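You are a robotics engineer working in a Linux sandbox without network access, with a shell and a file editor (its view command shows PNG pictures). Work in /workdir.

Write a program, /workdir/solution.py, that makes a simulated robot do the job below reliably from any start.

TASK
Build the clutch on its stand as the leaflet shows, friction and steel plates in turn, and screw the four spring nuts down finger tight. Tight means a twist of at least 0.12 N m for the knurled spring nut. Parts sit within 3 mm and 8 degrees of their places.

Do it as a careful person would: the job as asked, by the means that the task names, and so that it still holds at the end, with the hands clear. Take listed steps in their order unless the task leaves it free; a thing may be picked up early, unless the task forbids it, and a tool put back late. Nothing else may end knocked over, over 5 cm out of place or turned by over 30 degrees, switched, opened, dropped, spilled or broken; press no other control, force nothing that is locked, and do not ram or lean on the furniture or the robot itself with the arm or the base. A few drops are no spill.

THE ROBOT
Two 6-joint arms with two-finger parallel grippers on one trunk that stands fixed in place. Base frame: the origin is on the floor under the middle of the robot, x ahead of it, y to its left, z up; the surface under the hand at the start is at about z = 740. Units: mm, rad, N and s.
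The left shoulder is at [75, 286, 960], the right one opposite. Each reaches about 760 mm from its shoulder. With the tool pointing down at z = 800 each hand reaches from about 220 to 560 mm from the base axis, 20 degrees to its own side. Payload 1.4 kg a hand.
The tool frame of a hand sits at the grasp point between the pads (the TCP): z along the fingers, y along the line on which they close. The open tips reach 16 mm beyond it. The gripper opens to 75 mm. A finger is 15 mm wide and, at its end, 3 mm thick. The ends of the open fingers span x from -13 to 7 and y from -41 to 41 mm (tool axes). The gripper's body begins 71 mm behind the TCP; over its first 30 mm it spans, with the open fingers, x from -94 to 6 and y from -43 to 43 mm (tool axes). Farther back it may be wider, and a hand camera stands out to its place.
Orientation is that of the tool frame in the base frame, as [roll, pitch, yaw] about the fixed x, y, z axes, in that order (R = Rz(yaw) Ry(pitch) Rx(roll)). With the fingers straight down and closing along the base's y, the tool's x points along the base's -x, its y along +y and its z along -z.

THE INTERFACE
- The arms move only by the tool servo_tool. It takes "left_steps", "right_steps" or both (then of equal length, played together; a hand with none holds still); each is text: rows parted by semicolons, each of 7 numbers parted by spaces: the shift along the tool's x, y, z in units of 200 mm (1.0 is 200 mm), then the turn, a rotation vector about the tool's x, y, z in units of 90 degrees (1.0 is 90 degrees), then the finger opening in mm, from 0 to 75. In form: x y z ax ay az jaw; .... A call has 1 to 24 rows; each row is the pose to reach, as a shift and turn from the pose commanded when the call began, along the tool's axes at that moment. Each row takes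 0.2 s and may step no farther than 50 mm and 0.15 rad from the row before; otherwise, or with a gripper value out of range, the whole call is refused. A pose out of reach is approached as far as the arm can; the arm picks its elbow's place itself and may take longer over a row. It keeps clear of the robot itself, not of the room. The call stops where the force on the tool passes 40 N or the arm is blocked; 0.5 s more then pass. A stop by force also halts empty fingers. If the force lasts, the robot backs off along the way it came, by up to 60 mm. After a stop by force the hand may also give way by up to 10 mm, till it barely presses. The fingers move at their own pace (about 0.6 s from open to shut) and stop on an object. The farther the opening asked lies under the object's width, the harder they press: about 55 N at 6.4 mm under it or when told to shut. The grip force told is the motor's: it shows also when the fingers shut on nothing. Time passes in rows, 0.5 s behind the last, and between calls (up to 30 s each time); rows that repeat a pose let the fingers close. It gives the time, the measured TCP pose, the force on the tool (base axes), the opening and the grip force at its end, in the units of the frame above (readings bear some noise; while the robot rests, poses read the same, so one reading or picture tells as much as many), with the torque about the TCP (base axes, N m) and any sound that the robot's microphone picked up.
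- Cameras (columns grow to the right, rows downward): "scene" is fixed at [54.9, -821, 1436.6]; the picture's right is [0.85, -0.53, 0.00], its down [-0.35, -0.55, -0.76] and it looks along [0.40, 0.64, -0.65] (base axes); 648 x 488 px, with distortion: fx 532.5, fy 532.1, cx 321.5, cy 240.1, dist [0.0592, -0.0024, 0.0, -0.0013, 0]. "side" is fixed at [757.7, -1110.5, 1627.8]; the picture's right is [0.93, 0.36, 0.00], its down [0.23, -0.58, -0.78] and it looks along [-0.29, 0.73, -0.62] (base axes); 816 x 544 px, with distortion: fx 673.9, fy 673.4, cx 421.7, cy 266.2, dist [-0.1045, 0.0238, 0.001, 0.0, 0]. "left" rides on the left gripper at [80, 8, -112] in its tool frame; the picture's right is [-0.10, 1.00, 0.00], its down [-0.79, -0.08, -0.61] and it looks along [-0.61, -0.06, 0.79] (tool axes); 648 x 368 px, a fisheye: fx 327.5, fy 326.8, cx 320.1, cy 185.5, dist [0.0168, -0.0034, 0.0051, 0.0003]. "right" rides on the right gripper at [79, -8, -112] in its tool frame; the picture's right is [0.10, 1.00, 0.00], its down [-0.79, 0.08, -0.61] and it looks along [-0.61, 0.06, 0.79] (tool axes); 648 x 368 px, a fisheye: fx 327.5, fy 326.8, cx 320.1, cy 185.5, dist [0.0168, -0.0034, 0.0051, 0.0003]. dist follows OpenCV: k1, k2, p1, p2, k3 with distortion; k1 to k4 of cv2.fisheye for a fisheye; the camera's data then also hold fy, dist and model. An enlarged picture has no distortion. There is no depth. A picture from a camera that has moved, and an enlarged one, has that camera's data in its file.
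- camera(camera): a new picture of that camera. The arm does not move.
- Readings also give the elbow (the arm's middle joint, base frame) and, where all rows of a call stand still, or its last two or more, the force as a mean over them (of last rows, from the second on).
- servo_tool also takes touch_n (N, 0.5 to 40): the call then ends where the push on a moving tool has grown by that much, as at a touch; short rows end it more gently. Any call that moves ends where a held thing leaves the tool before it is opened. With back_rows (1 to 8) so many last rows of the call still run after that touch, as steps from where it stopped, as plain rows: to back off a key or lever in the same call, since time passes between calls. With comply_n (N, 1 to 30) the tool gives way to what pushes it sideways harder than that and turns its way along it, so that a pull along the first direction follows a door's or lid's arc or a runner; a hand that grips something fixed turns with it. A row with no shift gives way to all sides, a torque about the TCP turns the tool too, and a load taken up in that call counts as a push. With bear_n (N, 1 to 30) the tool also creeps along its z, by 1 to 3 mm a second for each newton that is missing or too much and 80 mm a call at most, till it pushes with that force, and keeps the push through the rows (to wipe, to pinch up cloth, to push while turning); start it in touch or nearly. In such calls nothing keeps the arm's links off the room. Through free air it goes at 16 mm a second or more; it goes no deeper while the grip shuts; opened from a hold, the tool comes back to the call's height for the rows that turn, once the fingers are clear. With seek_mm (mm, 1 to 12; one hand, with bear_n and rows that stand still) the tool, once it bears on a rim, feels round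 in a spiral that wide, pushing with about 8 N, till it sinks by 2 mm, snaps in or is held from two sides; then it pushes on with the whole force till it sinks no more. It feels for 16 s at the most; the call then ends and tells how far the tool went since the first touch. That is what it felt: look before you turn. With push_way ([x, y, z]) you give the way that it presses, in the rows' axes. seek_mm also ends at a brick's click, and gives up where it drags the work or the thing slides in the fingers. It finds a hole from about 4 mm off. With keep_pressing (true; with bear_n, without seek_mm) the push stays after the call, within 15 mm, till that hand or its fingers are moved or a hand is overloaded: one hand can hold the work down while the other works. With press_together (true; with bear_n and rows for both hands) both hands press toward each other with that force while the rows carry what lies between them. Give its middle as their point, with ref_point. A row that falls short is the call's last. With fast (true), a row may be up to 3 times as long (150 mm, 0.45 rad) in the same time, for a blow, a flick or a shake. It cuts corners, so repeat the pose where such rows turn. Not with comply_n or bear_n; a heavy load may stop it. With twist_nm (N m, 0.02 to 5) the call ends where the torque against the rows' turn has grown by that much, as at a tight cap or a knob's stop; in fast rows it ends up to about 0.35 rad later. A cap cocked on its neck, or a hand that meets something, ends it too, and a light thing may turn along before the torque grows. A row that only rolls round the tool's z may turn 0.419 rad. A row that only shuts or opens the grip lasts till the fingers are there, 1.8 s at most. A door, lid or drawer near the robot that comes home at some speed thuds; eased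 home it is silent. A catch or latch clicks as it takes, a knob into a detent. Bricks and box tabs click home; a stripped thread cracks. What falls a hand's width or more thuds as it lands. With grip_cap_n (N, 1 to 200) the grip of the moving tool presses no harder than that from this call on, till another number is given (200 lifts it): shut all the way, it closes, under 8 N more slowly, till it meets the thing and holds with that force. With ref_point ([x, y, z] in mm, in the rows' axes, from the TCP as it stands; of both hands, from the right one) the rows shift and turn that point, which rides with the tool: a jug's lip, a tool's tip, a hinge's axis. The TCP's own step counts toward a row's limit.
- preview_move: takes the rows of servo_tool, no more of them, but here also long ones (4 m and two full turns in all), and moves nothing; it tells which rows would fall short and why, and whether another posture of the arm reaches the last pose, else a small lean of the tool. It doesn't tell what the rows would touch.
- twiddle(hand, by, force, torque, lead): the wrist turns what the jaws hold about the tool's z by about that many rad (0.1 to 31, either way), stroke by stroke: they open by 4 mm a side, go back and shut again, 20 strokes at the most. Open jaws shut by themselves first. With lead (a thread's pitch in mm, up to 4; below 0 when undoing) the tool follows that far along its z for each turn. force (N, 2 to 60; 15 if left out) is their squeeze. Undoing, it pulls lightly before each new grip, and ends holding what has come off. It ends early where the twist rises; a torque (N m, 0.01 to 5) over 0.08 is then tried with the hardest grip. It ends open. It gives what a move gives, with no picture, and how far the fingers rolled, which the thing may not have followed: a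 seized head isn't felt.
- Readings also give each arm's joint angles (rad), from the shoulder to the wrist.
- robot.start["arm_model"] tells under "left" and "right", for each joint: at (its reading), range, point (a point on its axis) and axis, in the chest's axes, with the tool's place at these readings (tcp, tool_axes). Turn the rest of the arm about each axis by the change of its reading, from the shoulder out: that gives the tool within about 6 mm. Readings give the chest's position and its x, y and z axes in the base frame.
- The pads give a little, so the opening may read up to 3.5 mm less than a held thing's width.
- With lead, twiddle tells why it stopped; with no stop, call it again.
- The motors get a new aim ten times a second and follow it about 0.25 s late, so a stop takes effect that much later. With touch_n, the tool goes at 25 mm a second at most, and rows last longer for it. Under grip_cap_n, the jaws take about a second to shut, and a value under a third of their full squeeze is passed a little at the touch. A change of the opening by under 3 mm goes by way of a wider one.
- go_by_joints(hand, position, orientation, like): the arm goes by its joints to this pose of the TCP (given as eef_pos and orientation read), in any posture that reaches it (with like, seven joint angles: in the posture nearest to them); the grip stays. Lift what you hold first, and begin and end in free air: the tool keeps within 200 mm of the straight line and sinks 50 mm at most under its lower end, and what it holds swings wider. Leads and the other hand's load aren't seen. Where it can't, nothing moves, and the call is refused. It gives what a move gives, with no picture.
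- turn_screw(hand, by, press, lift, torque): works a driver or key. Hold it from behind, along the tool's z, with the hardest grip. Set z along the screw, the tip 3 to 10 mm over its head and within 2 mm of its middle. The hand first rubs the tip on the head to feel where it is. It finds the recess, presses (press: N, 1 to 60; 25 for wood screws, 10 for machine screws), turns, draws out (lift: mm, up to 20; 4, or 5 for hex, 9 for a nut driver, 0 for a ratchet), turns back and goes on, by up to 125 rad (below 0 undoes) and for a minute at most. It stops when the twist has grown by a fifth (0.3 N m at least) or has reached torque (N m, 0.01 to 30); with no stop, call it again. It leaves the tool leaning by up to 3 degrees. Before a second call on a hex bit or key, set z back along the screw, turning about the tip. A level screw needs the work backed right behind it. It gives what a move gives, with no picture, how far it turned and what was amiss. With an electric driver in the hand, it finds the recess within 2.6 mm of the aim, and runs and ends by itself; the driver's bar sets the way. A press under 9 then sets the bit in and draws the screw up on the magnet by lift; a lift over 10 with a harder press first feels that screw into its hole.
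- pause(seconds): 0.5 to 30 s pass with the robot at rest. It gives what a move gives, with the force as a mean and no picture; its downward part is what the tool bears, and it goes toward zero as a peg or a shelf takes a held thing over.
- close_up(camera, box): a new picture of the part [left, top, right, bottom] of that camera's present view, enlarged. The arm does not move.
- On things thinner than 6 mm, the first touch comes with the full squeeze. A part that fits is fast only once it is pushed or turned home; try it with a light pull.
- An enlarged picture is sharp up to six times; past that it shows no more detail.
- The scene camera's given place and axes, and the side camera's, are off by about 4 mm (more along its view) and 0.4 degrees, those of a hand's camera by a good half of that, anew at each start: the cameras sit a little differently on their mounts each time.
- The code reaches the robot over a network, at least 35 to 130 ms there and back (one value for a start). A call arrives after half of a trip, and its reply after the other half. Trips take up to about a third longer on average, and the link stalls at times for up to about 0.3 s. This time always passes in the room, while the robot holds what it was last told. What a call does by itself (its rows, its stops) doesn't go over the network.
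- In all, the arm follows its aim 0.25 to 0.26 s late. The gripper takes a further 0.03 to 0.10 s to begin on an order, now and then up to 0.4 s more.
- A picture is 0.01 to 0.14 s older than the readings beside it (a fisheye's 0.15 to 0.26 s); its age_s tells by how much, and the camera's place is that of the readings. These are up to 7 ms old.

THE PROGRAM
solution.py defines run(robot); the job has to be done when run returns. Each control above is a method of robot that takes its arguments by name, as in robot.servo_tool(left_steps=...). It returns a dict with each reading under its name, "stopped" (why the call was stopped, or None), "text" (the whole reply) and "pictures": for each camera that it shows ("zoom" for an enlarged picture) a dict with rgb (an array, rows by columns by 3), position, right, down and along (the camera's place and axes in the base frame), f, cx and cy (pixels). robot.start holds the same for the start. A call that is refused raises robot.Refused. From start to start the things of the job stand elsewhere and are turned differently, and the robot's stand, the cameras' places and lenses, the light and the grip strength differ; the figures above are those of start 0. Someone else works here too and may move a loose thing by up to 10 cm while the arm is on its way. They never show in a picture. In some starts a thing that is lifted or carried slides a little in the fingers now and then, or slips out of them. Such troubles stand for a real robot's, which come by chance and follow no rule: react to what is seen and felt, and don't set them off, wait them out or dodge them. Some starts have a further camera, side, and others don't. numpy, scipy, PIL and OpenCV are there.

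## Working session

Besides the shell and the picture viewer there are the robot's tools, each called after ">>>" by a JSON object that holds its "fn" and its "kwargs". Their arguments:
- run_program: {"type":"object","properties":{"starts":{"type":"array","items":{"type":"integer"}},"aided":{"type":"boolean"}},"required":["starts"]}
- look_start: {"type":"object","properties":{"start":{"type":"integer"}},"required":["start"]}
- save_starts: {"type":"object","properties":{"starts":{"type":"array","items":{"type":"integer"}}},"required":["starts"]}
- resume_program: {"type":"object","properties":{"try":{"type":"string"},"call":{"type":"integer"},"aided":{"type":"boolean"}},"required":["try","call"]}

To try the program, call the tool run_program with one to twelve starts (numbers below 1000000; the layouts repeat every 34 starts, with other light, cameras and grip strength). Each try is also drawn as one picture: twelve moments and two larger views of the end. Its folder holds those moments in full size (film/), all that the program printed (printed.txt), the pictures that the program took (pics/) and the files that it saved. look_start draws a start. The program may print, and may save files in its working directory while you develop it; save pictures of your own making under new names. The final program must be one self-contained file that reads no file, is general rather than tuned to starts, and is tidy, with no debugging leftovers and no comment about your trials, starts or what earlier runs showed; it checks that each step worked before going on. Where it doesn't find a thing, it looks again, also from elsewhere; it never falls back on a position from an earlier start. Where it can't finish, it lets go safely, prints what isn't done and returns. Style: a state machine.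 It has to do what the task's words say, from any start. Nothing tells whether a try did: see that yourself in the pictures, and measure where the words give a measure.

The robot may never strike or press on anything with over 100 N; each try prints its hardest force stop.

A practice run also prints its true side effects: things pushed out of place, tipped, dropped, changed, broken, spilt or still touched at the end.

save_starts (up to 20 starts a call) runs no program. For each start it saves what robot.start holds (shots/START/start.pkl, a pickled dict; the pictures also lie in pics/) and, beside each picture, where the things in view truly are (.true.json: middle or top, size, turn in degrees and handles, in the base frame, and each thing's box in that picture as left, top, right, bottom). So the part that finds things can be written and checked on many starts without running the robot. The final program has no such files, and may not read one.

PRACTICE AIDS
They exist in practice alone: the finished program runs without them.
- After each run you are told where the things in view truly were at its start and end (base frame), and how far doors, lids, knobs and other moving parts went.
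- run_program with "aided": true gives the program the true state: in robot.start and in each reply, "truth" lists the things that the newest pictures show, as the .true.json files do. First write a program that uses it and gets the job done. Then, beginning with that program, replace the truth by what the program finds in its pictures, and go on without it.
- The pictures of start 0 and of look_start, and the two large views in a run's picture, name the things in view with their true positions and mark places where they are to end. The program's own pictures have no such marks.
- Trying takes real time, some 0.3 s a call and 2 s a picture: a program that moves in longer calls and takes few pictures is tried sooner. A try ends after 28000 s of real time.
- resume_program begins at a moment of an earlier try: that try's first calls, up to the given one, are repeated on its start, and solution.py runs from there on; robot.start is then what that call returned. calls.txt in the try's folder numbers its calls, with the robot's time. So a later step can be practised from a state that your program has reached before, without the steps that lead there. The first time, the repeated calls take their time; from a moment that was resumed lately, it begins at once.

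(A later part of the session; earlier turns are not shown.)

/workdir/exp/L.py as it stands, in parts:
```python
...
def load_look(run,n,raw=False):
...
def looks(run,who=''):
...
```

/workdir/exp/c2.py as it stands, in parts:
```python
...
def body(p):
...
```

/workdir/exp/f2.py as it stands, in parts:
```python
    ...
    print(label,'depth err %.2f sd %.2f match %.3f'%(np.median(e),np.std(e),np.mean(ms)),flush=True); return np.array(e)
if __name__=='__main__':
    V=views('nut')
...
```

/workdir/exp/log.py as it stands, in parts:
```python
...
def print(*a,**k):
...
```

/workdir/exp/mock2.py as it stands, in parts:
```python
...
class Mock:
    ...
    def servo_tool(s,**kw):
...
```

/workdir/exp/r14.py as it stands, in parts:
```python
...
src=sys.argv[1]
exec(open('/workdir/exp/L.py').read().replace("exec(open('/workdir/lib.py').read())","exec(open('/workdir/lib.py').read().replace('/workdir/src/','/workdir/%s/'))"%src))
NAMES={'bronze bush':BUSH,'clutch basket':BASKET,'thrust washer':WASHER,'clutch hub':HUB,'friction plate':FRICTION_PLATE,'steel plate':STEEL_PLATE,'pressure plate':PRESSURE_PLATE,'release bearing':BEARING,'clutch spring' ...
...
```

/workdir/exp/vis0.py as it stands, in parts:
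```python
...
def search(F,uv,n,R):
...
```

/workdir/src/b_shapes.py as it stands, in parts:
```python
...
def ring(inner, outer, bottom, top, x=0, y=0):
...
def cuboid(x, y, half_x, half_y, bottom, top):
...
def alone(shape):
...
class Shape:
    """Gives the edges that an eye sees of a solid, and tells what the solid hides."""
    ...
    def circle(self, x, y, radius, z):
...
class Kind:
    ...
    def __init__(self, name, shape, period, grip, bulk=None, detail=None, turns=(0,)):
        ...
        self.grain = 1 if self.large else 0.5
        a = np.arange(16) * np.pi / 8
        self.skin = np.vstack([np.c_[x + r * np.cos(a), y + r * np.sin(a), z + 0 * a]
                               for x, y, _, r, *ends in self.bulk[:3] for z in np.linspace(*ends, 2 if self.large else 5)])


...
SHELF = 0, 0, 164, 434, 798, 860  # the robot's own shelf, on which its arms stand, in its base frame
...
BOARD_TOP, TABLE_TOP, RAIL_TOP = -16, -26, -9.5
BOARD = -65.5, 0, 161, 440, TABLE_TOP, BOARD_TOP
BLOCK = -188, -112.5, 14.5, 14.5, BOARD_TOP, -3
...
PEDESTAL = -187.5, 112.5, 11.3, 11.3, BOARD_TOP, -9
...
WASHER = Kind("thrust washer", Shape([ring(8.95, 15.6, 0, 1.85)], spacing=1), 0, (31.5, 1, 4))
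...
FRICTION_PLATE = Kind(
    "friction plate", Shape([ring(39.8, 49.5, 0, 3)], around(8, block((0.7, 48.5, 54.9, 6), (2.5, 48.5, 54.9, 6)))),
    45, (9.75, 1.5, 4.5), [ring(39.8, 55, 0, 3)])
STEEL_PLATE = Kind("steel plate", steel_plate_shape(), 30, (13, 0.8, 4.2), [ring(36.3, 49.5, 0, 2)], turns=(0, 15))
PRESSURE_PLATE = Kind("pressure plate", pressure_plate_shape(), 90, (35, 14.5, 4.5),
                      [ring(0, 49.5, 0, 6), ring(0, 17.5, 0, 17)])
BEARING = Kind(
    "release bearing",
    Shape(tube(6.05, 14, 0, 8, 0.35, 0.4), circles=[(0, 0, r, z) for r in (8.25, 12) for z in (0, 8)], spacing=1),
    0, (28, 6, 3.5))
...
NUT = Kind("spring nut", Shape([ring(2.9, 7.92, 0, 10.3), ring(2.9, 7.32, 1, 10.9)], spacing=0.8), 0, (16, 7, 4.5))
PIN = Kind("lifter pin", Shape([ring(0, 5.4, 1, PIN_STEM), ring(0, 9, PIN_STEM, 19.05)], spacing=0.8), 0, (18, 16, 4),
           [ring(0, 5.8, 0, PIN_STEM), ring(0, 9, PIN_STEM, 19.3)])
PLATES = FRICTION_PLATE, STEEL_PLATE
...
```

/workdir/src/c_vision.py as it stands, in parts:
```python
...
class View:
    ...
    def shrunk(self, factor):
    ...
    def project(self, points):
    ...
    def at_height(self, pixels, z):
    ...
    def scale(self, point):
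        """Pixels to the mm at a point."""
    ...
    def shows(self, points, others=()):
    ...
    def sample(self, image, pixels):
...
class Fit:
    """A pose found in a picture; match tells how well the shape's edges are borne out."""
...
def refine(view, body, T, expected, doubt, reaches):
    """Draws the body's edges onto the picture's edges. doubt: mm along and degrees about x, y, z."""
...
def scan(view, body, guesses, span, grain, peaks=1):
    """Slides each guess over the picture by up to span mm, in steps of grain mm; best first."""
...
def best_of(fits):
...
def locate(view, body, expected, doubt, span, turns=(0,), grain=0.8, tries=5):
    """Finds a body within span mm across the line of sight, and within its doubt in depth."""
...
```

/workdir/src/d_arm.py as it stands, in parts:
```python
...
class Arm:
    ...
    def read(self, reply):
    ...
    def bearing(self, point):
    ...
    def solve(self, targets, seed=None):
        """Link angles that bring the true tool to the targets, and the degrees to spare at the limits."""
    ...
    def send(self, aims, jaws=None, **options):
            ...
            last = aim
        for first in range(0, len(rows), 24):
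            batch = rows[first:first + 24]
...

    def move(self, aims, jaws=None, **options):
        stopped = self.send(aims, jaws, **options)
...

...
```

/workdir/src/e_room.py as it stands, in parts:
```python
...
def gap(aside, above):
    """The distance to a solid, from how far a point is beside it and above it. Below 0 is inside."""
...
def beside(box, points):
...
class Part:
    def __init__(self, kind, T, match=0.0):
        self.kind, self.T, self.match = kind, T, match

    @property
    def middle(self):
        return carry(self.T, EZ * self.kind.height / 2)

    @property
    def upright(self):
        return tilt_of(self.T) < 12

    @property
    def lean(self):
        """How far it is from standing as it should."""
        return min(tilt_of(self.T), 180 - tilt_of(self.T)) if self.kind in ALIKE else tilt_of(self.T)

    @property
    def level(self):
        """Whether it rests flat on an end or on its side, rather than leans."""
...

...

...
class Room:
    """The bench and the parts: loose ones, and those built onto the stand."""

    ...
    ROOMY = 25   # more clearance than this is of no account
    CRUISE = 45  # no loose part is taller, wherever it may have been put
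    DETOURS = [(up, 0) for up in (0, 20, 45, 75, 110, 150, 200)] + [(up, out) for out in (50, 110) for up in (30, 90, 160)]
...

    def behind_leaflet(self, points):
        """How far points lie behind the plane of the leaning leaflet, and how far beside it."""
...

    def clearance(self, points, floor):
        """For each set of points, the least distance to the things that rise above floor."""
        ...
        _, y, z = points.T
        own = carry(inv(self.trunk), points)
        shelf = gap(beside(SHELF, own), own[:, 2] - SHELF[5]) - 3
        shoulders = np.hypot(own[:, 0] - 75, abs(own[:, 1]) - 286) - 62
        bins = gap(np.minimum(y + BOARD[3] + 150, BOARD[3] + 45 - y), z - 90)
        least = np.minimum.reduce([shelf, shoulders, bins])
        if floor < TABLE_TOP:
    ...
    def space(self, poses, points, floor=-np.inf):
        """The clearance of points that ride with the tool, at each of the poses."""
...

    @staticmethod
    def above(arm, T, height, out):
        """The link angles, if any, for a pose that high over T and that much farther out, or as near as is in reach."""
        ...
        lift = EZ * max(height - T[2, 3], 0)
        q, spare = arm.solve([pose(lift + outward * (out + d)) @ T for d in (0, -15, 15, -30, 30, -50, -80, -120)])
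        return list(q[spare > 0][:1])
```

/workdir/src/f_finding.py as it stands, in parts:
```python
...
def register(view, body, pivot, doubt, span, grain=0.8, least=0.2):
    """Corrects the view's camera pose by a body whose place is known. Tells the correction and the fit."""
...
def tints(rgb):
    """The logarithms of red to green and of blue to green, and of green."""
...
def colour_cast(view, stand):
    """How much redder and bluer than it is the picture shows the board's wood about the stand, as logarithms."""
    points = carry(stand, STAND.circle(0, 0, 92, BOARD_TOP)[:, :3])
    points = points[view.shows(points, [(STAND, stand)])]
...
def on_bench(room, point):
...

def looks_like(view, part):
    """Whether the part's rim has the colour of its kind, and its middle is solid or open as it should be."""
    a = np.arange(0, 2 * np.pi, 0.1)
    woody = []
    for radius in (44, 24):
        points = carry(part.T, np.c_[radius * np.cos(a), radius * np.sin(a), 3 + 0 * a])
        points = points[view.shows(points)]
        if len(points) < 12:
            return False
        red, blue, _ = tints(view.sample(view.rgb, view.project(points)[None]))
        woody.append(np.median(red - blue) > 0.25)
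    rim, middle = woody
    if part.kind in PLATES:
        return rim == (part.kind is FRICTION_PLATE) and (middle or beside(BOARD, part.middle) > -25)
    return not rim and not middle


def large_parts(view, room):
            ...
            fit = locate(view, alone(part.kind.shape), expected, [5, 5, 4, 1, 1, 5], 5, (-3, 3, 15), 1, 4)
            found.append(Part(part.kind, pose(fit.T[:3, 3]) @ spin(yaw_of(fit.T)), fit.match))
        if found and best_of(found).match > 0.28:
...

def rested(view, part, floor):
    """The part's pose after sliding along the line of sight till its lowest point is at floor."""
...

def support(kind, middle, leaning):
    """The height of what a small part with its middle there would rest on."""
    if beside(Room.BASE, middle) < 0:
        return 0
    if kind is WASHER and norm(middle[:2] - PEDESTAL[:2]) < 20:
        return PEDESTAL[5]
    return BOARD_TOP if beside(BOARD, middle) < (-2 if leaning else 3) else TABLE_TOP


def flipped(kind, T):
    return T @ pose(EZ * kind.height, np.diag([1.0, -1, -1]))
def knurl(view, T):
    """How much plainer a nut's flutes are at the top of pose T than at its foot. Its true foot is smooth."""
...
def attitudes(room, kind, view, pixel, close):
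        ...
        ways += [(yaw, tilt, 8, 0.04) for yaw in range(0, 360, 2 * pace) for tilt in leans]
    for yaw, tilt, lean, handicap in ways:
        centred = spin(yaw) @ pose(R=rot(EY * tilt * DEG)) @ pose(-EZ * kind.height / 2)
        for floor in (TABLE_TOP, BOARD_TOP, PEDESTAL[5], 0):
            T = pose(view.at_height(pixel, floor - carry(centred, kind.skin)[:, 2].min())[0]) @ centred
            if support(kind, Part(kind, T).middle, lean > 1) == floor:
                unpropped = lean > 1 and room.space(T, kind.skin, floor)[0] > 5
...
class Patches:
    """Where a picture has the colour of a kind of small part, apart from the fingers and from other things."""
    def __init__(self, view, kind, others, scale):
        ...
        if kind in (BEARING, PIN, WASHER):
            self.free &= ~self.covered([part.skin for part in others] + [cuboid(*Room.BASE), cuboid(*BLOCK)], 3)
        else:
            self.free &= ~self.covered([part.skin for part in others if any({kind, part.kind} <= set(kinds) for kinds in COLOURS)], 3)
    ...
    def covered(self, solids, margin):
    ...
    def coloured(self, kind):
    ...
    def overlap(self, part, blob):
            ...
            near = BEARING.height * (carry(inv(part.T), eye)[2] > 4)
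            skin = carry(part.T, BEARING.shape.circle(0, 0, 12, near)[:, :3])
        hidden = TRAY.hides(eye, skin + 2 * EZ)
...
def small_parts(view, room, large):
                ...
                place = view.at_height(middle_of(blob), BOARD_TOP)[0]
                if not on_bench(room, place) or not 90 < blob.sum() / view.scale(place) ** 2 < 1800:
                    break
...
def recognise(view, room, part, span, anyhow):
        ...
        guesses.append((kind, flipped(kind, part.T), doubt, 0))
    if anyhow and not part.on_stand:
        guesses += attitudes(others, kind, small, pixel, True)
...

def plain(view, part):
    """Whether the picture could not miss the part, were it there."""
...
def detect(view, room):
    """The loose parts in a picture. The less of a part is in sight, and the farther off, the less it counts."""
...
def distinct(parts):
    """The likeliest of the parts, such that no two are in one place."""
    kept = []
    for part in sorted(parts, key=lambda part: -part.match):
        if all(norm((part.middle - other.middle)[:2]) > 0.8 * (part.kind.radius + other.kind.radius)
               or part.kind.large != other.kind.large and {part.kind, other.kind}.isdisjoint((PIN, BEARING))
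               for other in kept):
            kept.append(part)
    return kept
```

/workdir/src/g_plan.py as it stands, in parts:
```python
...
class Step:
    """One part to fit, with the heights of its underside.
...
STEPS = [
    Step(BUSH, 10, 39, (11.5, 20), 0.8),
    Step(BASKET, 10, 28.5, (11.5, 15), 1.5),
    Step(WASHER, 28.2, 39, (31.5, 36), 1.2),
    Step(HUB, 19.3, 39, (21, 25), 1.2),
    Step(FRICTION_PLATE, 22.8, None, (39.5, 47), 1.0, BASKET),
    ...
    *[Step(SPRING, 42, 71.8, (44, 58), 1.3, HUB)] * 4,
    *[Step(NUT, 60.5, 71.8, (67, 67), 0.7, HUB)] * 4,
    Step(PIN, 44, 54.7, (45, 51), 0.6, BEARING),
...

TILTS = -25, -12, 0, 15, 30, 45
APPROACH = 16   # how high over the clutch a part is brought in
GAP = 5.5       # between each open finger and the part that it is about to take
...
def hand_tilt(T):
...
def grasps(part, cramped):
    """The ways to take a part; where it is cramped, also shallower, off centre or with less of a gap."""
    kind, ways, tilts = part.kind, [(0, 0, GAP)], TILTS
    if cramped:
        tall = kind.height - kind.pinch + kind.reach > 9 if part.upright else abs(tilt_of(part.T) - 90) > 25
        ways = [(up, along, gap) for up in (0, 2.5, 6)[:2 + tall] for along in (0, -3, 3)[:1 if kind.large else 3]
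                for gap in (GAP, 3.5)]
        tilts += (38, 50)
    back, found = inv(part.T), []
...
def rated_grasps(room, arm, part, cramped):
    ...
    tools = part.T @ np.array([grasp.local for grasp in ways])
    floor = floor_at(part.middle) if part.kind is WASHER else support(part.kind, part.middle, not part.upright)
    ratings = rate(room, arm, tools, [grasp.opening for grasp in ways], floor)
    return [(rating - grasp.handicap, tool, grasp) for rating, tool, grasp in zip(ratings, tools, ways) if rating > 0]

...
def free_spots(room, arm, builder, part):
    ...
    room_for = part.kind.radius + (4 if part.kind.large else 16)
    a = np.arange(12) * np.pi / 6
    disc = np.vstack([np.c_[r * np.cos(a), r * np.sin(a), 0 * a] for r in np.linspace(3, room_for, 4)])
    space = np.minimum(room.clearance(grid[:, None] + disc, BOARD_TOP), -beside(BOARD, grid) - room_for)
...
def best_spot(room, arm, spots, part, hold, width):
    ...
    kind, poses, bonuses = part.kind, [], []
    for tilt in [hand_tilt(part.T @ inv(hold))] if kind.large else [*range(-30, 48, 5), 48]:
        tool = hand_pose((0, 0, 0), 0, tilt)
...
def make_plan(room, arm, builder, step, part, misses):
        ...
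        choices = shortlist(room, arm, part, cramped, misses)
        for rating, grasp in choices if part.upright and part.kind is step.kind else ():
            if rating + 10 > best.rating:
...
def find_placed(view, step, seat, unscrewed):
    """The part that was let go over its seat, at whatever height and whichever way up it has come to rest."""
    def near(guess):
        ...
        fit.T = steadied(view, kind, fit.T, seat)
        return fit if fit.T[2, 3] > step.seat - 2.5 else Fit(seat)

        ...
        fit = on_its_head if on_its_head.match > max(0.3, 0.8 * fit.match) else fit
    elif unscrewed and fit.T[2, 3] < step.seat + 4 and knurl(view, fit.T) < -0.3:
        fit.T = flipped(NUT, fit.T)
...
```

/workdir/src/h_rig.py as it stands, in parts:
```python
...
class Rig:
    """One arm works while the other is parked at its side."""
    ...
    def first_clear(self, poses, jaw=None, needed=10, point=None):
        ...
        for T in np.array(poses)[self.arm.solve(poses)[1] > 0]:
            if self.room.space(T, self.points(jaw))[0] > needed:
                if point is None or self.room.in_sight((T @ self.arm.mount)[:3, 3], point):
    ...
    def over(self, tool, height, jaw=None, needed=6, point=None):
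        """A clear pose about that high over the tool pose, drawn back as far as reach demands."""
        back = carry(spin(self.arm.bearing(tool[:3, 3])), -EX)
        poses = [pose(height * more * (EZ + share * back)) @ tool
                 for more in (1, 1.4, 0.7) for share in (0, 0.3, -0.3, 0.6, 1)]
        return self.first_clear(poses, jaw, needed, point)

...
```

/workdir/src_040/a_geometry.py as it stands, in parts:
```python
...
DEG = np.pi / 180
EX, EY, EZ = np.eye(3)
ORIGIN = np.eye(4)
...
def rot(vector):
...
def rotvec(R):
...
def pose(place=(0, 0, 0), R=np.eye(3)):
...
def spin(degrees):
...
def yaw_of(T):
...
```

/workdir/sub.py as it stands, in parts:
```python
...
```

View /workdir/v/a.png

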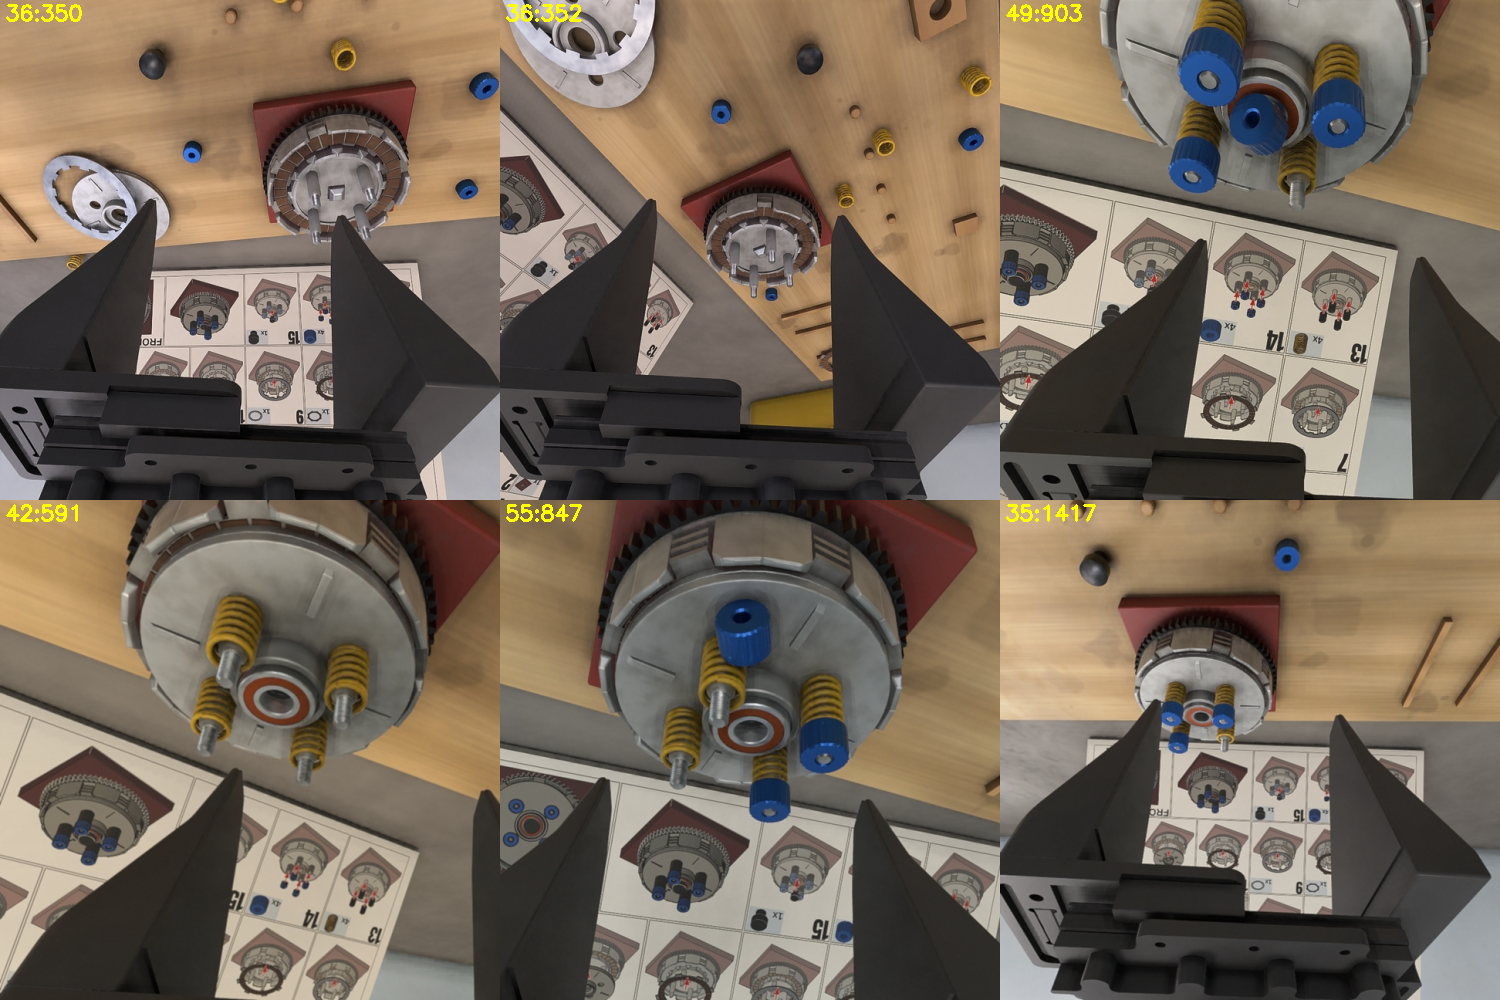

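```bash
cd /workdir && sed -n 1,139p src/a_geometry.py | grep -n "^def \|^class \|^import\|^from\|^[A-Z]" | tr '\n' ';' | cut -c1-1500; cat > /tmp/e2.py <<'P'
from sub import sub
F='src/f_finding.py'
# --- supports
sub(F,'''def support(kind, middle, leaning):
    """The height of what a small part with its middle there would rest on."""
    if beside(Room.BASE, middle) < 0:
        return 0
    if kind is WASHER and norm(middle[:2] - PEDESTAL[:2]) < 20:
        return PEDESTAL[5]
    return BOARD_TOP if beside(BOARD, middle) < (-2 if leaning else 3) else TABLE_TOP


''','')
sub('src/e_room.py','''    def behind_leaflet(self, points):''','''    @property
    def decks(self):
        """The radius and the height of each round face of the clutch that a part could fall on."""
        return [(outer, part.T[2, 3] + top) for part in self.built
                for _, _, inner, outer, _, top in part.kind.bulk if outer > 12 and not inner]

    def support(self, kind, middle, leaning):
        """The height of what a small part with its middle there would rest on."""
        if beside(self.BASE, middle) < 0:
            return max([0] + [top for radius, top in self.decks if norm(middle[:2]) < radius])
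        if kind is WASHER and beside(PEDESTAL, middle) < 8:
            return PEDESTAL[5]
        return BOARD_TOP if beside(BOARD, middle) < (-2 if leaning else 3) else TABLE_TOP

    def behind_leaflet(self, points):''')
sub(F,'''    for yaw, tilt, lean, handicap in ways:
        centred''','''    floors = {floor for floor in [TABLE_TOP, BOARD_TOP, PEDESTAL[5], 0] + [top for _, top in room.decks]
              for place in (view.at_height(pixel, floor + up)[0] for up in (2, 7, 12)) for leaning in (False, True)
              if on_bench(room, place) and room.support(kind, place, leaning) == floor}
    for yaw, tilt, lean, handicap in ways:
        centred''')
sub(F,'''        for floor in (TABLE_TOP, BOARD_TOP, PEDESTAL[5], 0):
''','''        for floor in floors:
''')
sub(F,'''            if support(kind, Part(kind, T).middle, lean > 1) == floor:''','''            if room.support(kind, Part(kind, T).middle, lean > 1) == floor:''')
sub(F,'''                if not on_bench(room, place) or not 90 <''','''                if not 90 <''')
sub(F,'''    if anyhow and not part.on_stand:''','''    if anyhow:''')
sub('src/g_plan.py','''else support(part.kind, part.middle, not part.upright)''','''else room.support(part.kind, part.middle, not part.upright)''')
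sub(F,'''            self.free &= ~self.covered([part.skin for part in others] + [cuboid(*Room.BASE), cuboid(*BLOCK)], 3)
''','''            lid = [part.skin for part in others if part.kind is PRESSURE_PLATE and part.on_stand]
            taken = self.covered([part.skin for part in others] + [cuboid(*Room.BASE), cuboid(*BLOCK)], 3)
            self.free &= ~taken | self.covered(lid, 0) & ~self.covered([part.skin for part in others if not part.kind.large], 1)
''')
# --- fallen large parts
sub(F,'''def rested(view, part, floor):''','''def fallen_part(view, room, kind):
    """A large part that has come to lie askew, or on top of other things; if the picture shows one."""
    def unknown(fit):
        place = fit.T[:3, 3]
        return (on_bench(room, place) and TABLE_TOP - 5 < place[2] < (80 if norm(place[:2]) < 100 else 35)
                and all(norm((place - part.T[:3, 3])[:2]) > 10 for part in room.loose + room.built if part.kind.large))

    rings = alone(Shape([ring for ring in kind.shape.rings if not ring[0]], spacing=3))
    leans = [ORIGIN] + [pose(R=rot(carry(spin(way), tilt * DEG * EX))) for tilt in (9, 18, 27) for way in range(0, 360, 45)]
    rough = []
    for pixel in view.size * np.array([(x, y) for x in (0.17, 0.5, 0.83) for y in (0.15, 0.45)]):
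        guesses = [pose(view.at_height(pixel, z)[0]) @ lean for z in range(-10, 60, 15) for lean in leans]
        span = view.size[0] / 6 / view.scale(guesses[0][:3, 3])
        rough += [fit for fit in scan(view, rings, guesses, span, 1.5, 2) if unknown(fit)][:4]
    rough = [refine(view, rings, fit.T, fit.T, [8, 8, 8, 6, 6, 0.1], (7, 5, 3, 2)) for fit in rough]
    parts = []
    for start in sorted(filter(unknown, rough), key=lambda fit: -fit.match)[:4]:
        fit = locate(view, alone(kind.shape), start.T, [3, 3, 1.4, 3, 3, 5], 2, range(0, kind.period, 3), 1)
        if unknown(fit) and fit.count > 120 and woody(view, fit.T, 44) == (kind is FRICTION_PLATE):
            parts.append(Part(kind, fit.T, fit.match, fallen=True))
    return [part for part in [best_of(parts)] if part.match > 0.3] if parts else []


def rested(view, part, floor):''')
sub(F,'''def looks_like(view, part):
    """Whether the part's rim has the colour of its kind, and its middle is solid or open as it should be."""
    a = np.arange(0, 2 * np.pi, 0.1)
    woody = []
    for radius in (44, 24):
        points = carry(part.T, np.c_[radius * np.cos(a), radius * np.sin(a), 3 + 0 * a])
        points = points[view.shows(points)]
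        if len(points) < 12:
            return False
        red, blue, _ = tints(view.sample(view.rgb, view.project(points)[None]))
        woody.append(np.median(red - blue) > 0.25)
    rim, middle = woody
    if part.kind in PLATES:
        return rim == (part.kind is FRICTION_PLATE) and (middle or beside(BOARD, part.middle) > -25)
    return not rim and not middle
''','''def woody(view, T, radius):
    """Whether a circle about the pose T is brown rather than grey; None if it is hidden."""
    a = np.arange(0, 2 * np.pi, 0.1)
    points = carry(T, np.c_[radius * np.cos(a), radius * np.sin(a), 3 + 0 * a])
    points = points[view.shows(points)]
    if len(points) < 12:
        return None
    red, blue, _ = tints(view.sample(view.rgb, view.project(points)[None]))
    return bool(np.median(red - blue) > 0.25)


def looks_like(view, part):
    """Whether the part's rim has the colour of its kind, and its middle is solid or open as it should be."""
    rim, middle = woody(view, part.T, 44), woody(view, part.T, 24)
    if part.kind in PLATES:
        return rim is (part.kind is FRICTION_PLATE) and (middle or beside(BOARD, part.middle) > -25)
    return rim is middle is False
''')
sub('src/e_room.py','''    def __init__(self, kind, T, match=0.0):
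        self.kind, self.T, self.match = kind, T, match
''','''    """match: how well a picture bore it out. fallen: whether it is a large part that lies askew or on others."""

    def __init__(self, kind, T, match=0.0, fallen=False):
        self.kind, self.T, self.match, self.fallen = kind, T, match, fallen
''')
P
python3 /tmp/e2.py; cat > exp/z1.py <<'P'
exec(open('/workdir/exp/L.py').read())
def pp(p): return '%s%s t%.0f h%.0f m%.2f'%(p.kind.name.replace(' ','_'),p.middle.round(),tilt_of(p.T),p.heading,p.match)
def glance(r,n):
    v,room,held,d=load_look(r,n)
    register(v,room.fixture,v.eye[:3,3]+330*(d['tool'][:3,:3]@Rig.SIGHT),[10,10,4,1,1,1.5],25,1.5); return v,room
if __name__=='__main__':
  for r,n0 in (('040_start34',1128),('040_start49',907),('040_start55',900)):
    for n in [n for n in looks(r,'glance') if n>n0][:3]:
        v,room=glance(r,n); t=time.time(); print(r,n,*[pp(p) for p in detect(v,room) if norm(p.middle[:2])<90],'%.1fs'%(time.time()-t))
  for r,n in (('040_start34',1124),('040_start49',903),('040_start55',847),('040_start55',849)):
    v,room,_,_=load_look(r,n); register(v,room.assembly,25*EZ,(5,5,4,1,1,0.1),10); t=time.time(); print(r,n,*[pp(p) for p in detect(v,room)],'%.1fs'%(time.time()-t))
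  for n in [n for n in looks('040_start36','glance') if n>346][:12]:
    v,room=glance('040_start36',n); v.neighbours=[]; t=time.time(); print(n,*[pp(p) for p in fallen_part(v,room,STEEL_PLATE)],'%.1fs'%(time.time()-t),flush=True)
P
python3 exp/z1.py
```

```text
1:from copy import copy;2:from enum import Enum, auto;4:import cv2;5:import numpy as np;6:from numpy.linalg import inv, norm;7:from scipy.optimize import least_squares;8:from scipy.spatial import ConvexHull;9:from scipy.spatial.transform import Rotation;16:DEG = np.pi / 180;17:EX, EY, EZ = np.eye(3);18:ORIGIN = np.eye(4);21:def unit(v):;25:def rot(vector):;29:def rotvec(R):;33:def pose(place=(0, 0, 0), R=np.eye(3)):;39:def spin(degrees):;43:def raised(T, height):;47:def turned(T, degrees, centre):;52:def carry(T, points):;56:def nudged(T, step):;61:def step_to(A, B):;66:def yaw_of(T):;70:def tilt_of(T):;74:def wrap(angle, period=360):;78:def hand_pose(place, yaw=0, tilt=0, lean=0):;84:class Chain:;
040_start34 1130 spring_nut[-15. -40.  47.] t90 h3 m0.65 2.2s
040_start34 1132 spring_nut[-16. -38.  48.] t90 h4 m0.60 1.0s
040_start34 1134 1.4s
040_start49 909 spring_nut[-1. -1. 61.] t0 h-121 m0.58 0.6s
040_start49 911 spring_nut[-5. -4. 60.] t180 h74 m0.59 1.0s
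040_start49 913 1.1s
040_start55 901 spring_nut[-33. -16.  48.] t90 h25 m0.68 1.1s
040_start55 903 spring_nut[-34. -15.  49.] t90 h22 m0.34 1.5s
040_start55 905 1.1s
040_start34 1124 spring_nut[-17. -39.  48.] t90 h5 m0.69 0.4s
040_start49 903 spring_nut[-3. -1. 63.] t90 h42 m0.53 0.8s
040_start55 847 spring_nut[-36. -16.  49.] t91 h-153 m0.66 0.4s
040_start55 849 spring_nut[-35. -16.  49.] t90 h-153 m0.67 0.4s
350 steel_plate[  12. -233.   -5.] t12 h-126 m0.58 1.8s
352 steel_plate[  11. -234.   -3.] t12 h-124 m0.68 1.7s
354 1.6s
356 steel_plate[-19.  -3.  45.] t4 h179 m0.41 1.6s
358 1.7s
360 1.5s
362 steel_plate[   9. -232.   -2.] t12 h-127 m0.67 1.5s
364 1.5s
366 1.5s
368 steel_plate[ -14. -241.   21.] t12 h-12 m0.32 1.6s
370 1.6s
373 1.3s
```

```bash
cd /workdir && cat > /tmp/e3.py <<'P'
from sub import sub
F='src/f_finding.py'
sub(F,'''        if unknown(fit) and fit.count > 120 and woody(view, fit.T, 44) == (kind is FRICTION_PLATE):
            parts.append(Part(kind, fit.T, fit.match, fallen=True))
    return [part for part in [best_of(parts)] if part.match > 0.3] if parts else []
''','''        rests = -4 < room.space(fit.T, kind.shape.creases[:, :3])[0] < 5
        if unknown(fit) and rests and fit.count > 120 and woody(view, fit.T, 44) is (kind is FRICTION_PLATE):
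            parts.append(Part(kind, fit.T, fit.match, fallen=True))
    return [part for part in sorted(parts, key=lambda part: -part.match)[:1] if part.match > 0.3]
''')
P
python3 /tmp/e3.py; cat > exp/z2.py <<'P'
exec(open('/workdir/exp/z1.py').read().split("if __name__")[0])
for r,lo,hi in eval(sys.argv[1]):
  out=[]
  for n in [n for n in looks(r,'glance') if lo<n<hi]:
    v,room=glance(r,n); v.neighbours=[]
    for k in (STEEL_PLATE,FRICTION_PLATE):
        out+=['%d %s'%(n,pp(p)) for p in fallen_part(v,room,k)]
  print(r,'; '.join(out),flush=True)
P
(python3 exp/z2.py "[('040_start36',346,440)]" > v/n.txt 2>&1 & python3 exp/z2.py "[('040_start34',290,360),('040_start63',310,350),('039_start41',310,400),('039_start43',150,190),('040_start39',200,260)]" > v/s.txt 2>&1; wait); cat v/n.txt v/s.txt
```

```text
040_start36 350 steel_plate[  12. -233.   -5.] t12 h-126 m0.58; 352 steel_plate[  11. -234.   -3.] t12 h-124 m0.68; 356 steel_plate[-19.  -3.  45.] t4 h179 m0.41; 362 steel_plate[   9. -232.   -2.] t12 h-127 m0.67; 375 steel_plate[-22.  19.  53.] t7 h174 m0.37; 393 steel_plate[-36.  20.  73.] t9 h-139 m0.35; 412 steel_plate[  11. -234.   -3.] t12 h-127 m0.59; 416 steel_plate[  12. -234.   -5.] t12 h-127 m0.66; 418 steel_plate[  12. -233.   -5.] t12 h-127 m0.67; 424 steel_plate[  -8. -256.   10.] t14 h-1 m0.40; 426 steel_plate[  13. -234.   -5.] t12 h-128 m0.73; 430 steel_plate[-21. -17.  48.] t2 h-134 m0.38; 436 steel_plate[  11. -233.   -4.] t12 h-130 m0.70
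040_start34 313 steel_plate[  11. -360.   -7.] t0 h59 m0.69
040_start63 328 steel_plate[   9. -359.   -6.] t0 h85 m0.72
039_start41 328 steel_plate[   5. -358.   -6.] t0 h116 m0.60
039_start43 
040_start39 216 steel_plate[-15. -15.  44.] t8 h-115 m0.32; 228 steel_plate[-145. -362.    8.] t14 h-162 m0.34; 235 steel_plate[-18.   3.  43.] t5 h-179 m0.38; 254 steel_plate[  12. -359.   -6.] t1 h-151 m0.69; 256 steel_plate[-145. -360.   -5.] t0 h130 m0.71
```

```bash
cd /workdir && grep -n "part.match > 0.3\]" src/f_finding.py && cat > /tmp/e4.py <<'P'
from sub import sub
F='src/f_finding.py'
sub(F,'if part.match > 0.3]','if part.match > 0.48]')
sub(F,'''def plain(view, part):''','''def has_colour(view, part):
    """The share of a small part's outline, as far as it is in sight, that has the colour of its kind."""
    patches = Patches(view.shrunk(view.scale(part.middle) / 5), part.kind, [], 5)
    a, heights = np.arange(0, 2 * np.pi, 0.2), np.linspace(0.55, 0.95, 5)
    if part.kind is BEARING:
        heights = [1]
    radius = 0.72 * part.kind.radius if part.kind is BEARING else 0.9 * part.kind.radius
    points = carry(part.T, np.vstack([np.c_[radius * np.cos(a), radius * np.sin(a), part.kind.height * h + 0 * a] for h in heights]))
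    points = points[view.shows(points)]
    if len(points) < 5:
        return 1
    return patches.view.sample(patches.coloured(part.kind).astype(np.float32), patches.view.project(points)[None]).mean()


def plain(view, part):''')
P
python3 /tmp/e4.py; cat > exp/z3.py <<'P'
exec(open('/workdir/exp/L.py').read())
import re
R={}
for run in sorted(glob.glob('runs/'+sys.argv[1])):
    st=prev=''
    for l in open(run+'/log.txt'):
        if l.startswith('['):
            w=l.split(); prev,st,k=st,w[4],int(w[3][1:])
        m=re.match(r'\s+L(\d+) placed m=([\d.]+) n=\d+ \[(.*?)\]',l)
        if m and not STEPS[k].kind.large:
            n=int(m[1]); v,room,held,d=load_look(run[5:],n); step=STEPS[k]; kind=step.kind
            register(v,room.assembly,25*EZ,(5,5,4,1,1,0.1),10); v.neighbours=room.assembly
            p=[p for p in room.loose if p.on_stand and p.kind is kind]
            if not p: continue
            p=p[-1]; seat=raised(p.T,step.seat-p.T[2,3])
            f=find_placed(v,step,seat,False); c=has_colour(v,Part(kind,f.T))
            R.setdefault(kind.name+('T' if prev=='SCREW' else ''),[]).append((run[7]+':'+run[14:],n,f.match,c,f.T[2,3],knurl(v,f.T) if kind is NUT else 0,norm((f.T-seat)[:2,3])))
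for k,L in R.items():
    A=np.array([x[2:] for x in L]); print(k,len(L),'m',np.percentile(A[:,0],[10,50]),'colour',np.percentile(A[:,1],[10,25,50]),'z',np.percentile(A[:,2],[10,50,90]),'knurl',np.percentile(A[:,3],[10,50]),'off',np.percentile(A[:,4],[50,90]))
    print('    ','; '.join('%s %d m%.2f c%.2f z%.1f k%.1f'%x[:6] for x in L if x[3]<0.45 or x[2]<.28 or x[5]<-.1)[:900])
P
(python3 exp/z3.py '039*' > v/n.txt 2>&1 & python3 exp/z3.py '040*' > v/s.txt 2>&1; wait); cat v/n.txt v/s.txt
```

```text
143:    return [part for part in sorted(parts, key=lambda part: -part.match)[:1] if part.match > 0.3]
bush 11 m [0.38 0.45] colour [0.29 0.38 0.49] z [10.34 10.5  10.84] knurl [0. 0.] off [0.25 0.45]
     9:34 79 m0.56 c0.24 z10.4 k0.0; 9:42 100 m0.52 c0.30 z10.7 k0.0; 9:63 81 m0.49 c0.29 z10.3 k0.0
thrust washer 10 m [0.48 0.53] colour [0.55 0.65 0.99] z [28.31 28.74 29.32] knurl [0. 0.] off [0.37 0.65]
     9:35 284 m0.65 c0.27 z28.3 k0.0
release bearing 10 m [0.47 0.51] colour [0.96 0.98 1.  ] z [47.06 47.29 47.49] knurl [0. 0.] off [0.25 0.39]
     
spring 40 m [0.35 0.42] colour [0.64 0.75 0.85] z [40.65 41.64 42.6 ] knurl [0. 0.] off [0.56 1.52]
     9:54 710 m0.47 c0.02 z53.3 k0.0
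spring nut 48 m [0.42 0.48] colour [0.95 0.97 0.99] z [61.27 67.53 68.29] knurl [-0.06  0.83] off [0.49 1.14]
     9:34 1083 m0.49 c0.95 z61.0 k-0.1; 9:35 1857 m0.49 c0.96 z61.3 k-0.5; 9:35 1892 m0.24 c0.00 z74.1 k-1.0; 9:35 1894 m0.27 c0.00 z67.7 k0.7; 9:35 1896 m0.28 c0.00 z60.2 k0.2; 9:49 923 m0.49 c0.98 z62.7 k-0.6
spring nutT 48 m [0.42 0.48] colour [0.95 0.96 0.98] z [61.07 61.98 63.28] knurl [-0.69  0.9 ] off [0.48 1.25]
     9:34 1109 m0.40 c0.98 z62.8 k-0.9; 9:49 952 m0.49 c0.97 z61.8 k-0.8; 9:49 980 m0.49 c0.98 z61.8 k-0.6; 9:49 1009 m0.48 c0.98 z61.8 k-0.8; 9:49 1038 m0.48 c0.97 z61.8 k-0.6; 9:49 1066 m0.48 c0.97 z61.5 k-0.5; 9:49 1091 m0.48 c0.98 z61.8 k-0.6; 9:49 1117 m0.48 c0.98 z61.8 k-0.5; 9:49 1144 m0.45 c0.97 z61.9 k-0.7; 9:49 1178 m0.47 c0.98 z61.9 k-1.0; 9:49 1205 m0.46 c0.97 z61.8 k-0.6; 9:49 1237 m0.48 c0.98 z61.7 k-0.2; 9:49 1268 m0.46 c0.97 z62.0 k-0.4; 9:49 1298 m0.48 c0.98 z62.0 k-0.3; 9:49 1328 m0.46 c0.98 z61.9 k-0.7
lifter pin 7 m [0.28 0.4 ] colour [0.53 0.79 0.89] z [42.6  42.89 62.92] knurl [0. 0.] off [0.43 2.98]
     9:54 1348 m0.23 c0.18 z55.6 k0.0
bush 10 m [0.44 0.5 ] colour [0.26 0.28 0.5 ] z [10.36 10.56 10.78] knurl [0. 0.] off [0.35 0.53]
     0:34 84 m0.56 c0.24 z10.4 k0.0; 0:36 81 m0.59 c0.28 z10.6 k0.0; 0:39 85 m0.59 c0.26 z10.4 k0.0; 0:42 101 m0.53 c0.29 z10.8 k0.0
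thrust washer 8 m [0.52 0.59] colour [0.35 0.43 0.62] z [28.25 28.49 29.18] knurl [0. 0.] off [0.53 3.07]
     0:35 159 m0.65 c0.30 z28.5 k0.0; 0:55 178 m0.60 c0.37 z28.3 k0.0
release bearing 6 m [0.47 0.54] colour [0.98 1.   1.  ] z [46.99 47.25 47.96] knurl [0. 0.] off [0.36 0.48]
     
spring 24 m [0.34 0.44] colour [0.67 0.75 0.84] z [40.91 41.44 42.18] knurl [0. 0.] off [0.69 1.39]
     
spring nut 24 m [0.14 0.29] colour [0. 0. 0.] z [61.81 67.5  71.12] knurl [-0.61  0.68] off [2.46 5.69]
     0:34 1124 m0.15 c0.00 z64.5 k-1.8; 0:34 1126 m0.17 c0.00 z58.4 k0.7; 0:34 1128 m0.16 c0.00 z76.4 k0.2; 0:35 1165 m0.26 c0.00 z72.3 k0.9; 0:42 591 m0.14 c0.00 z60.9 k0.4; 0:42 593 m0.08 c0.00 z63.9 k1.2; 0:42 595 m0.29 c0.00 z66.6 k-0.0; 0:49 903 m0.15 c0.00 z65.2 k-0.8; 0:49 905 m0.16 c0.00 z58.5 k1.1; 0:49 907 m0.12 c0.00 z78.9 k1.9; 0:55 847 m0.25 c0.00 z65.1 k-0.8; 0:55 849 m0.28 c0.00 z67.1 k-0.2; 0:55 851 m0.13 c0.00 z68.4 k0.2
spring nutT 13 m [0.44 0.48] colour [0.95 0.97 0.97] z [61.96 62.5  63.82] knurl [0.55 0.86] off [0.6  1.04]
     
```

```bash
cd /workdir && cat > /tmp/e5.py <<'P'
from sub import sub
import re
F='src/f_finding.py'; G='src/g_plan.py'; J='src/j_job.py'; H='src/h_rig.py'; I='src/i_hand.py'; E='src/e_room.py'; D='src/d_arm.py'; A='src/a_geometry.py'
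s=open(F).read(); a=s.index('def has_colour'); b=s.index('def plain(')
s=s[:a]+'''def has_colour(view, part):
    """The share of a small part's upper half, as far as it is in sight, that has the colour of its kind."""
    patches = Patches(view.shrunk(view.scale(part.middle) / 5), part.kind, [], 5)
    points = carry(part.T, np.vstack([hoop(0.8 * part.kind.radius, part.kind.height * up) for up in (0.6, 0.8, 1)]))
    pixels = patches.view.project(points[view.shows(points)])
    return view.sample(1.0 * patches.coloured(part.kind), pixels[None]).mean() if len(pixels) > 10 else 1


'''+s[b:]
open(F,'w').write(s)
sub(F,'''    a = np.arange(0, 2 * np.pi, 0.1)
    points = carry(T, np.c_[radius * np.cos(a), radius * np.sin(a), 3 + 0 * a])
''','''    points = carry(T, hoop(radius, 3))
''')
sub(F,'STAND.circle(0, 0, 92, BOARD_TOP)[:, :3]','hoop(92, BOARD_TOP)')
sub(F,'BEARING.shape.circle(0, 0, 12, near)[:, :3]','hoop(12, near)')
sub(A,'''def hand_pose(''','''def levelled(T):
    return pose(T[:3, 3]) @ spin(yaw_of(T))


def hoop(radius, z, count=64):
    """Points on a level circle about the z axis."""
    a = np.arange(count) * 2 * np.pi / count
    return np.c_[radius * np.cos(a), radius * np.sin(a), z + 0 * a]


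def hand_pose(''')
sub(A,'from copy import copy','import re\nfrom copy import copy')
sub(F,'pose(fit.T[:3, 3]) @ spin(yaw_of(fit.T)), fit.match))','levelled(fit.T), fit.match))')
sub('src/b_shapes.py','''        a = np.arange(16) * np.pi / 8
        self.skin = np.vstack([np.c_[x + r * np.cos(a), y + r * np.sin(a), z + 0 * a]
                               for x, y, _, r, *ends in self.bulk[:3] for z''','''        self.skin = np.vstack([hoop(r, z, 16) + (x, y, 0) for x, y, _, r, *ends in self.bulk[:3]
                               for z''')
sub(G,'''    a = np.arange(12) * np.pi / 6
    disc = np.vstack([np.c_[r * np.cos(a), r * np.sin(a), 0 * a] for r in np.linspace(3, room_for, 4)])''','''    disc = np.vstack([hoop(r, 0, 12) for r in np.linspace(3, room_for, 4)])''')
# distinct
sub(F,'''    kept = []
    for part in sorted(parts, key=lambda part: -part.match):
        if all(norm((part.middle - other.middle)[:2]) > 0.8 * (part.kind.radius + other.kind.radius)
               or part.kind.large != other.kind.large and {part.kind, other.kind}.isdisjoint((PIN, BEARING))
               for other in kept):
''','''    def apart(one, other):
        distance = norm((one.middle - other.middle)[:2])
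        if one.kind is not other.kind and (one.fallen or other.fallen):
            return distance > 10
        return (distance > 0.8 * (one.kind.radius + other.kind.radius)
                or one.kind.large != other.kind.large and {one.kind, other.kind}.isdisjoint((PIN, BEARING)))

    kept = []
    for part in sorted(parts, key=lambda part: -part.match):
        if all(apart(part, other) for other in kept):
''')
# planning
sub(G,'Step(NUT, 60.5, 71.8,','Step(NUT, 62, 71.8,')
sub(G,'TILTS = -25, -12, 0, 15, 30, 45','TILTS = -25, -12, 0, 15, 30, 38, 45')
sub(G,'tilts += (38, 50)','tilts += (22, 50)')
sub(G,'''    kind, ways, tilts = part.kind, [(0, 0, GAP)], TILTS
''','''    kind, ways, tilts = part.kind, [(0, 0, GAP)], TILTS
    if kind.large:
        part = Part(kind, levelled(part.T))
''')
sub(G,'[hand_tilt(part.T @ inv(hold))] if kind.large','[hand_tilt(levelled(part.T) @ inv(hold))] if kind.large')
sub(G,'''        for rating, grasp in choices if part.upright and part.kind is step.kind else ():''','''        for rating, grasp in choices if (part.upright or part.kind.large) and part.kind is step.kind else ():''')
sub(G,'''    return [(rating - grasp.handicap, tool, grasp) for rating, tool, grasp in zip(ratings, tools, ways) if rating > 0]''','''    eyes = (raised(tools, 12) @ arm.mount)[:, :3, 3]
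    blind = room.from_body(part.middle + np.linspace(0, 1, 15)[:, None] * (eyes - part.middle)[:, None]).min(1) < 0
    return [(rating - grasp.handicap - 6 * hidden, tool, grasp)
            for rating, hidden, tool, grasp in zip(ratings, blind, tools, ways) if rating > 0]''')
sub(G,'''        return fit if fit.T[2, 3] > step.seat - 2.5 else Fit(seat)''','''        real = fit.T[2, 3] > step.seat - 3.5 and (kind.large or has_colour(view, Part(kind, fit.T)) > 0.1)
        return fit if real else Fit(seat)''')
sub(G,'fit.T[2, 3] < step.seat + 4 and knurl','fit.T[2, 3] < step.seat + 3 and knurl')
# the robot's body
sub(E,'''    def clearance(self, points, floor):''','''    def from_body(self, points):
        """How far points are from the robot's own shelf and shoulders."""
        own = carry(inv(self.trunk), points)
        return np.minimum(gap(beside(SHELF, own), own[..., 2] - SHELF[5]), np.hypot(own[..., 0] - 75, abs(own[..., 1]) - 286) - 59)

    def clearance(self, points, floor):''')
sub(E,'''        own = carry(inv(self.trunk), points)
        shelf = gap(beside(SHELF, own), own[:, 2] - SHELF[5]) - 3
        shoulders = np.hypot(own[:, 0] - 75, abs(own[:, 1]) - 286) - 62
''','')
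sub(E,'least = np.minimum.reduce([shelf, shoulders, bins])','least = np.minimum(self.from_body(points) - self.RESERVE, bins)')
sub(E,'''    CRUISE = 45 ''','''    RESERVE = 11  # the arm's aim, which leads the hand, has to keep this clear of the robot's body
    CRUISE = 45 ''')
sub(E,'''    @staticmethod
    def above(arm, T, height, out):''','''    def above(self, arm, T, height, out):''')
sub(E,'''        q, spare = arm.solve([pose(lift + outward * (out + d)) @ T for d in''','''        q, spare = arm.solve([pose(lift + self.trunk[:3, 0] * out + outward * d) @ T for d in''')
sub(H,'''            if self.room.space(T, self.points(jaw))[0] > needed:''','''            points = self.points(jaw)
            if self.room.space(T, points)[0] > needed and self.room.from_body(carry(T, points)).min() > Room.RESERVE + 4:''')
sub(H,'''        """A clear pose about that high over the tool pose, drawn back as far as reach demands."""
        back = carry(spin(self.arm.bearing(tool[:3, 3])), -EX)
        poses = [pose(height * more * (EZ + share * back)) @ tool
                 for more in (1, 1.4, 0.7) for share in (0, 0.3, -0.3, 0.6, 1)]
''','''        """A clear pose about that high over the tool pose, drawn back for reach or pushed out from the robot's body."""
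        back, out = carry(spin(self.arm.bearing(tool[:3, 3])), -EX), self.room.trunk[:3, 0]
        asides = [0 * EX] + [way * far for far in (0.3, 0.6, 1) for way in (height * back, 50 * out)]
        poses = [pose(height * more * EZ + aside) @ tool for more in (1, 1.4, 0.7) for aside in asides]
''')
# rows that fall short
s=open(D).read(); a=s.index('        for first in range(0, len(rows), 24):'); b=s.index('    def move(')
s=s[:a]+'''        for _ in range(len(rows) // 24 + 5):
            batch = rows[:24]
            steps = inv(self.chain.tool(self.aim)) @ self.chain.tool(np.array([q for q, _ in batch]))
            numbers = np.c_[steps[:, :3, 3] / 200, rotvec(steps[:, :3, :3]) / (np.pi / 2), [j for _, j in batch]]
            text = "; ".join(" ".join("%.6f" % x for x in row) for row in numbers)
            reply = self.robot.servo_tool(**{self.side + "_steps": text}, **options)
            self.read(reply)
            self.aim, self.jaw = batch[-1]
            short = re.search(r"out of reach.*?row (\\d+)", reply["text"])
            if reply["stopped"] or short:
                self.aim = self.q.copy()
            rows = self.rows(*zip(*rows[int(short[1]):]), limit) if short and rows[int(short[1]):] else rows[24:] * (not short)
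            if reply["stopped"] or not rows:
                return reply["stopped"]
        return "the robot's own body is in the way"

'''+s[b:]
open(D,'w').write(s)
P
python3 /tmp/e5.py; sed -n '/def send/,/def move/p' src/d_arm.py; sed -n '/^def carry/,/^def nudged/p' src/a_geometry.py
```

```text
    def send(self, aims, jaws=None, **options):
        """Plays joint aims as rows, splitting steps that are too long. Tells why it stopped, if it did."""
        jaws = np.broadcast_to(self.jaw if jaws is None else np.clip(jaws, 0, 75), len(aims))
        limit = np.array([47, 0.14]) * (3 if options.get("fast") else 1)
        rows, last = [], self.aim
        for aim, jaw in zip(aims, jaws):
            count = 1
            while True:
                piece = np.linspace(last, aim, count + 1)
                T = self.chain.tool(piece)
                step = inv(T[:-1]) @ T[1:]
                length = max(norm(step[:, :3, 3], axis=1).max() / limit[0],
                             norm(rotvec(step[:, :3, :3]), axis=1).max() / limit[1])
                if length <= 1:
                    break
                count = max(count + 1, int(count * length))
            rows += [(q, jaw) for q in piece[1:]]
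            last = aim
        for _ in range(len(rows) // 24 + 5):
            batch = rows[:24]
            steps = inv(self.chain.tool(self.aim)) @ self.chain.tool(np.array([q for q, _ in batch]))
            numbers = np.c_[steps[:, :3, 3] / 200, rotvec(steps[:, :3, :3]) / (np.pi / 2), [j for _, j in batch]]
            text = "; ".join(" ".join("%.6f" % x for x in row) for row in numbers)
            reply = self.robot.servo_tool(**{self.side + "_steps": text}, **options)
            self.read(reply)
            self.aim, self.jaw = batch[-1]
            short = re.search(r"out of reach.*?row (\d+)", reply["text"])
            if reply["stopped"] or short:
                self.aim = self.q.copy()
            rows = self.rows(*zip(*rows[int(short[1]):]), limit) if short and rows[int(short[1]):] else rows[24:] * (not short)
            if reply["stopped"] or not rows:
                return reply["stopped"]
        return "the robot's own body is in the way"

    def move(self, aims, jaws=None, **options):
def carry(T, points):
    return np.asarray(points, float) @ T[:3, :3].T + T[:3, 3]


def nudged(T, step):
```

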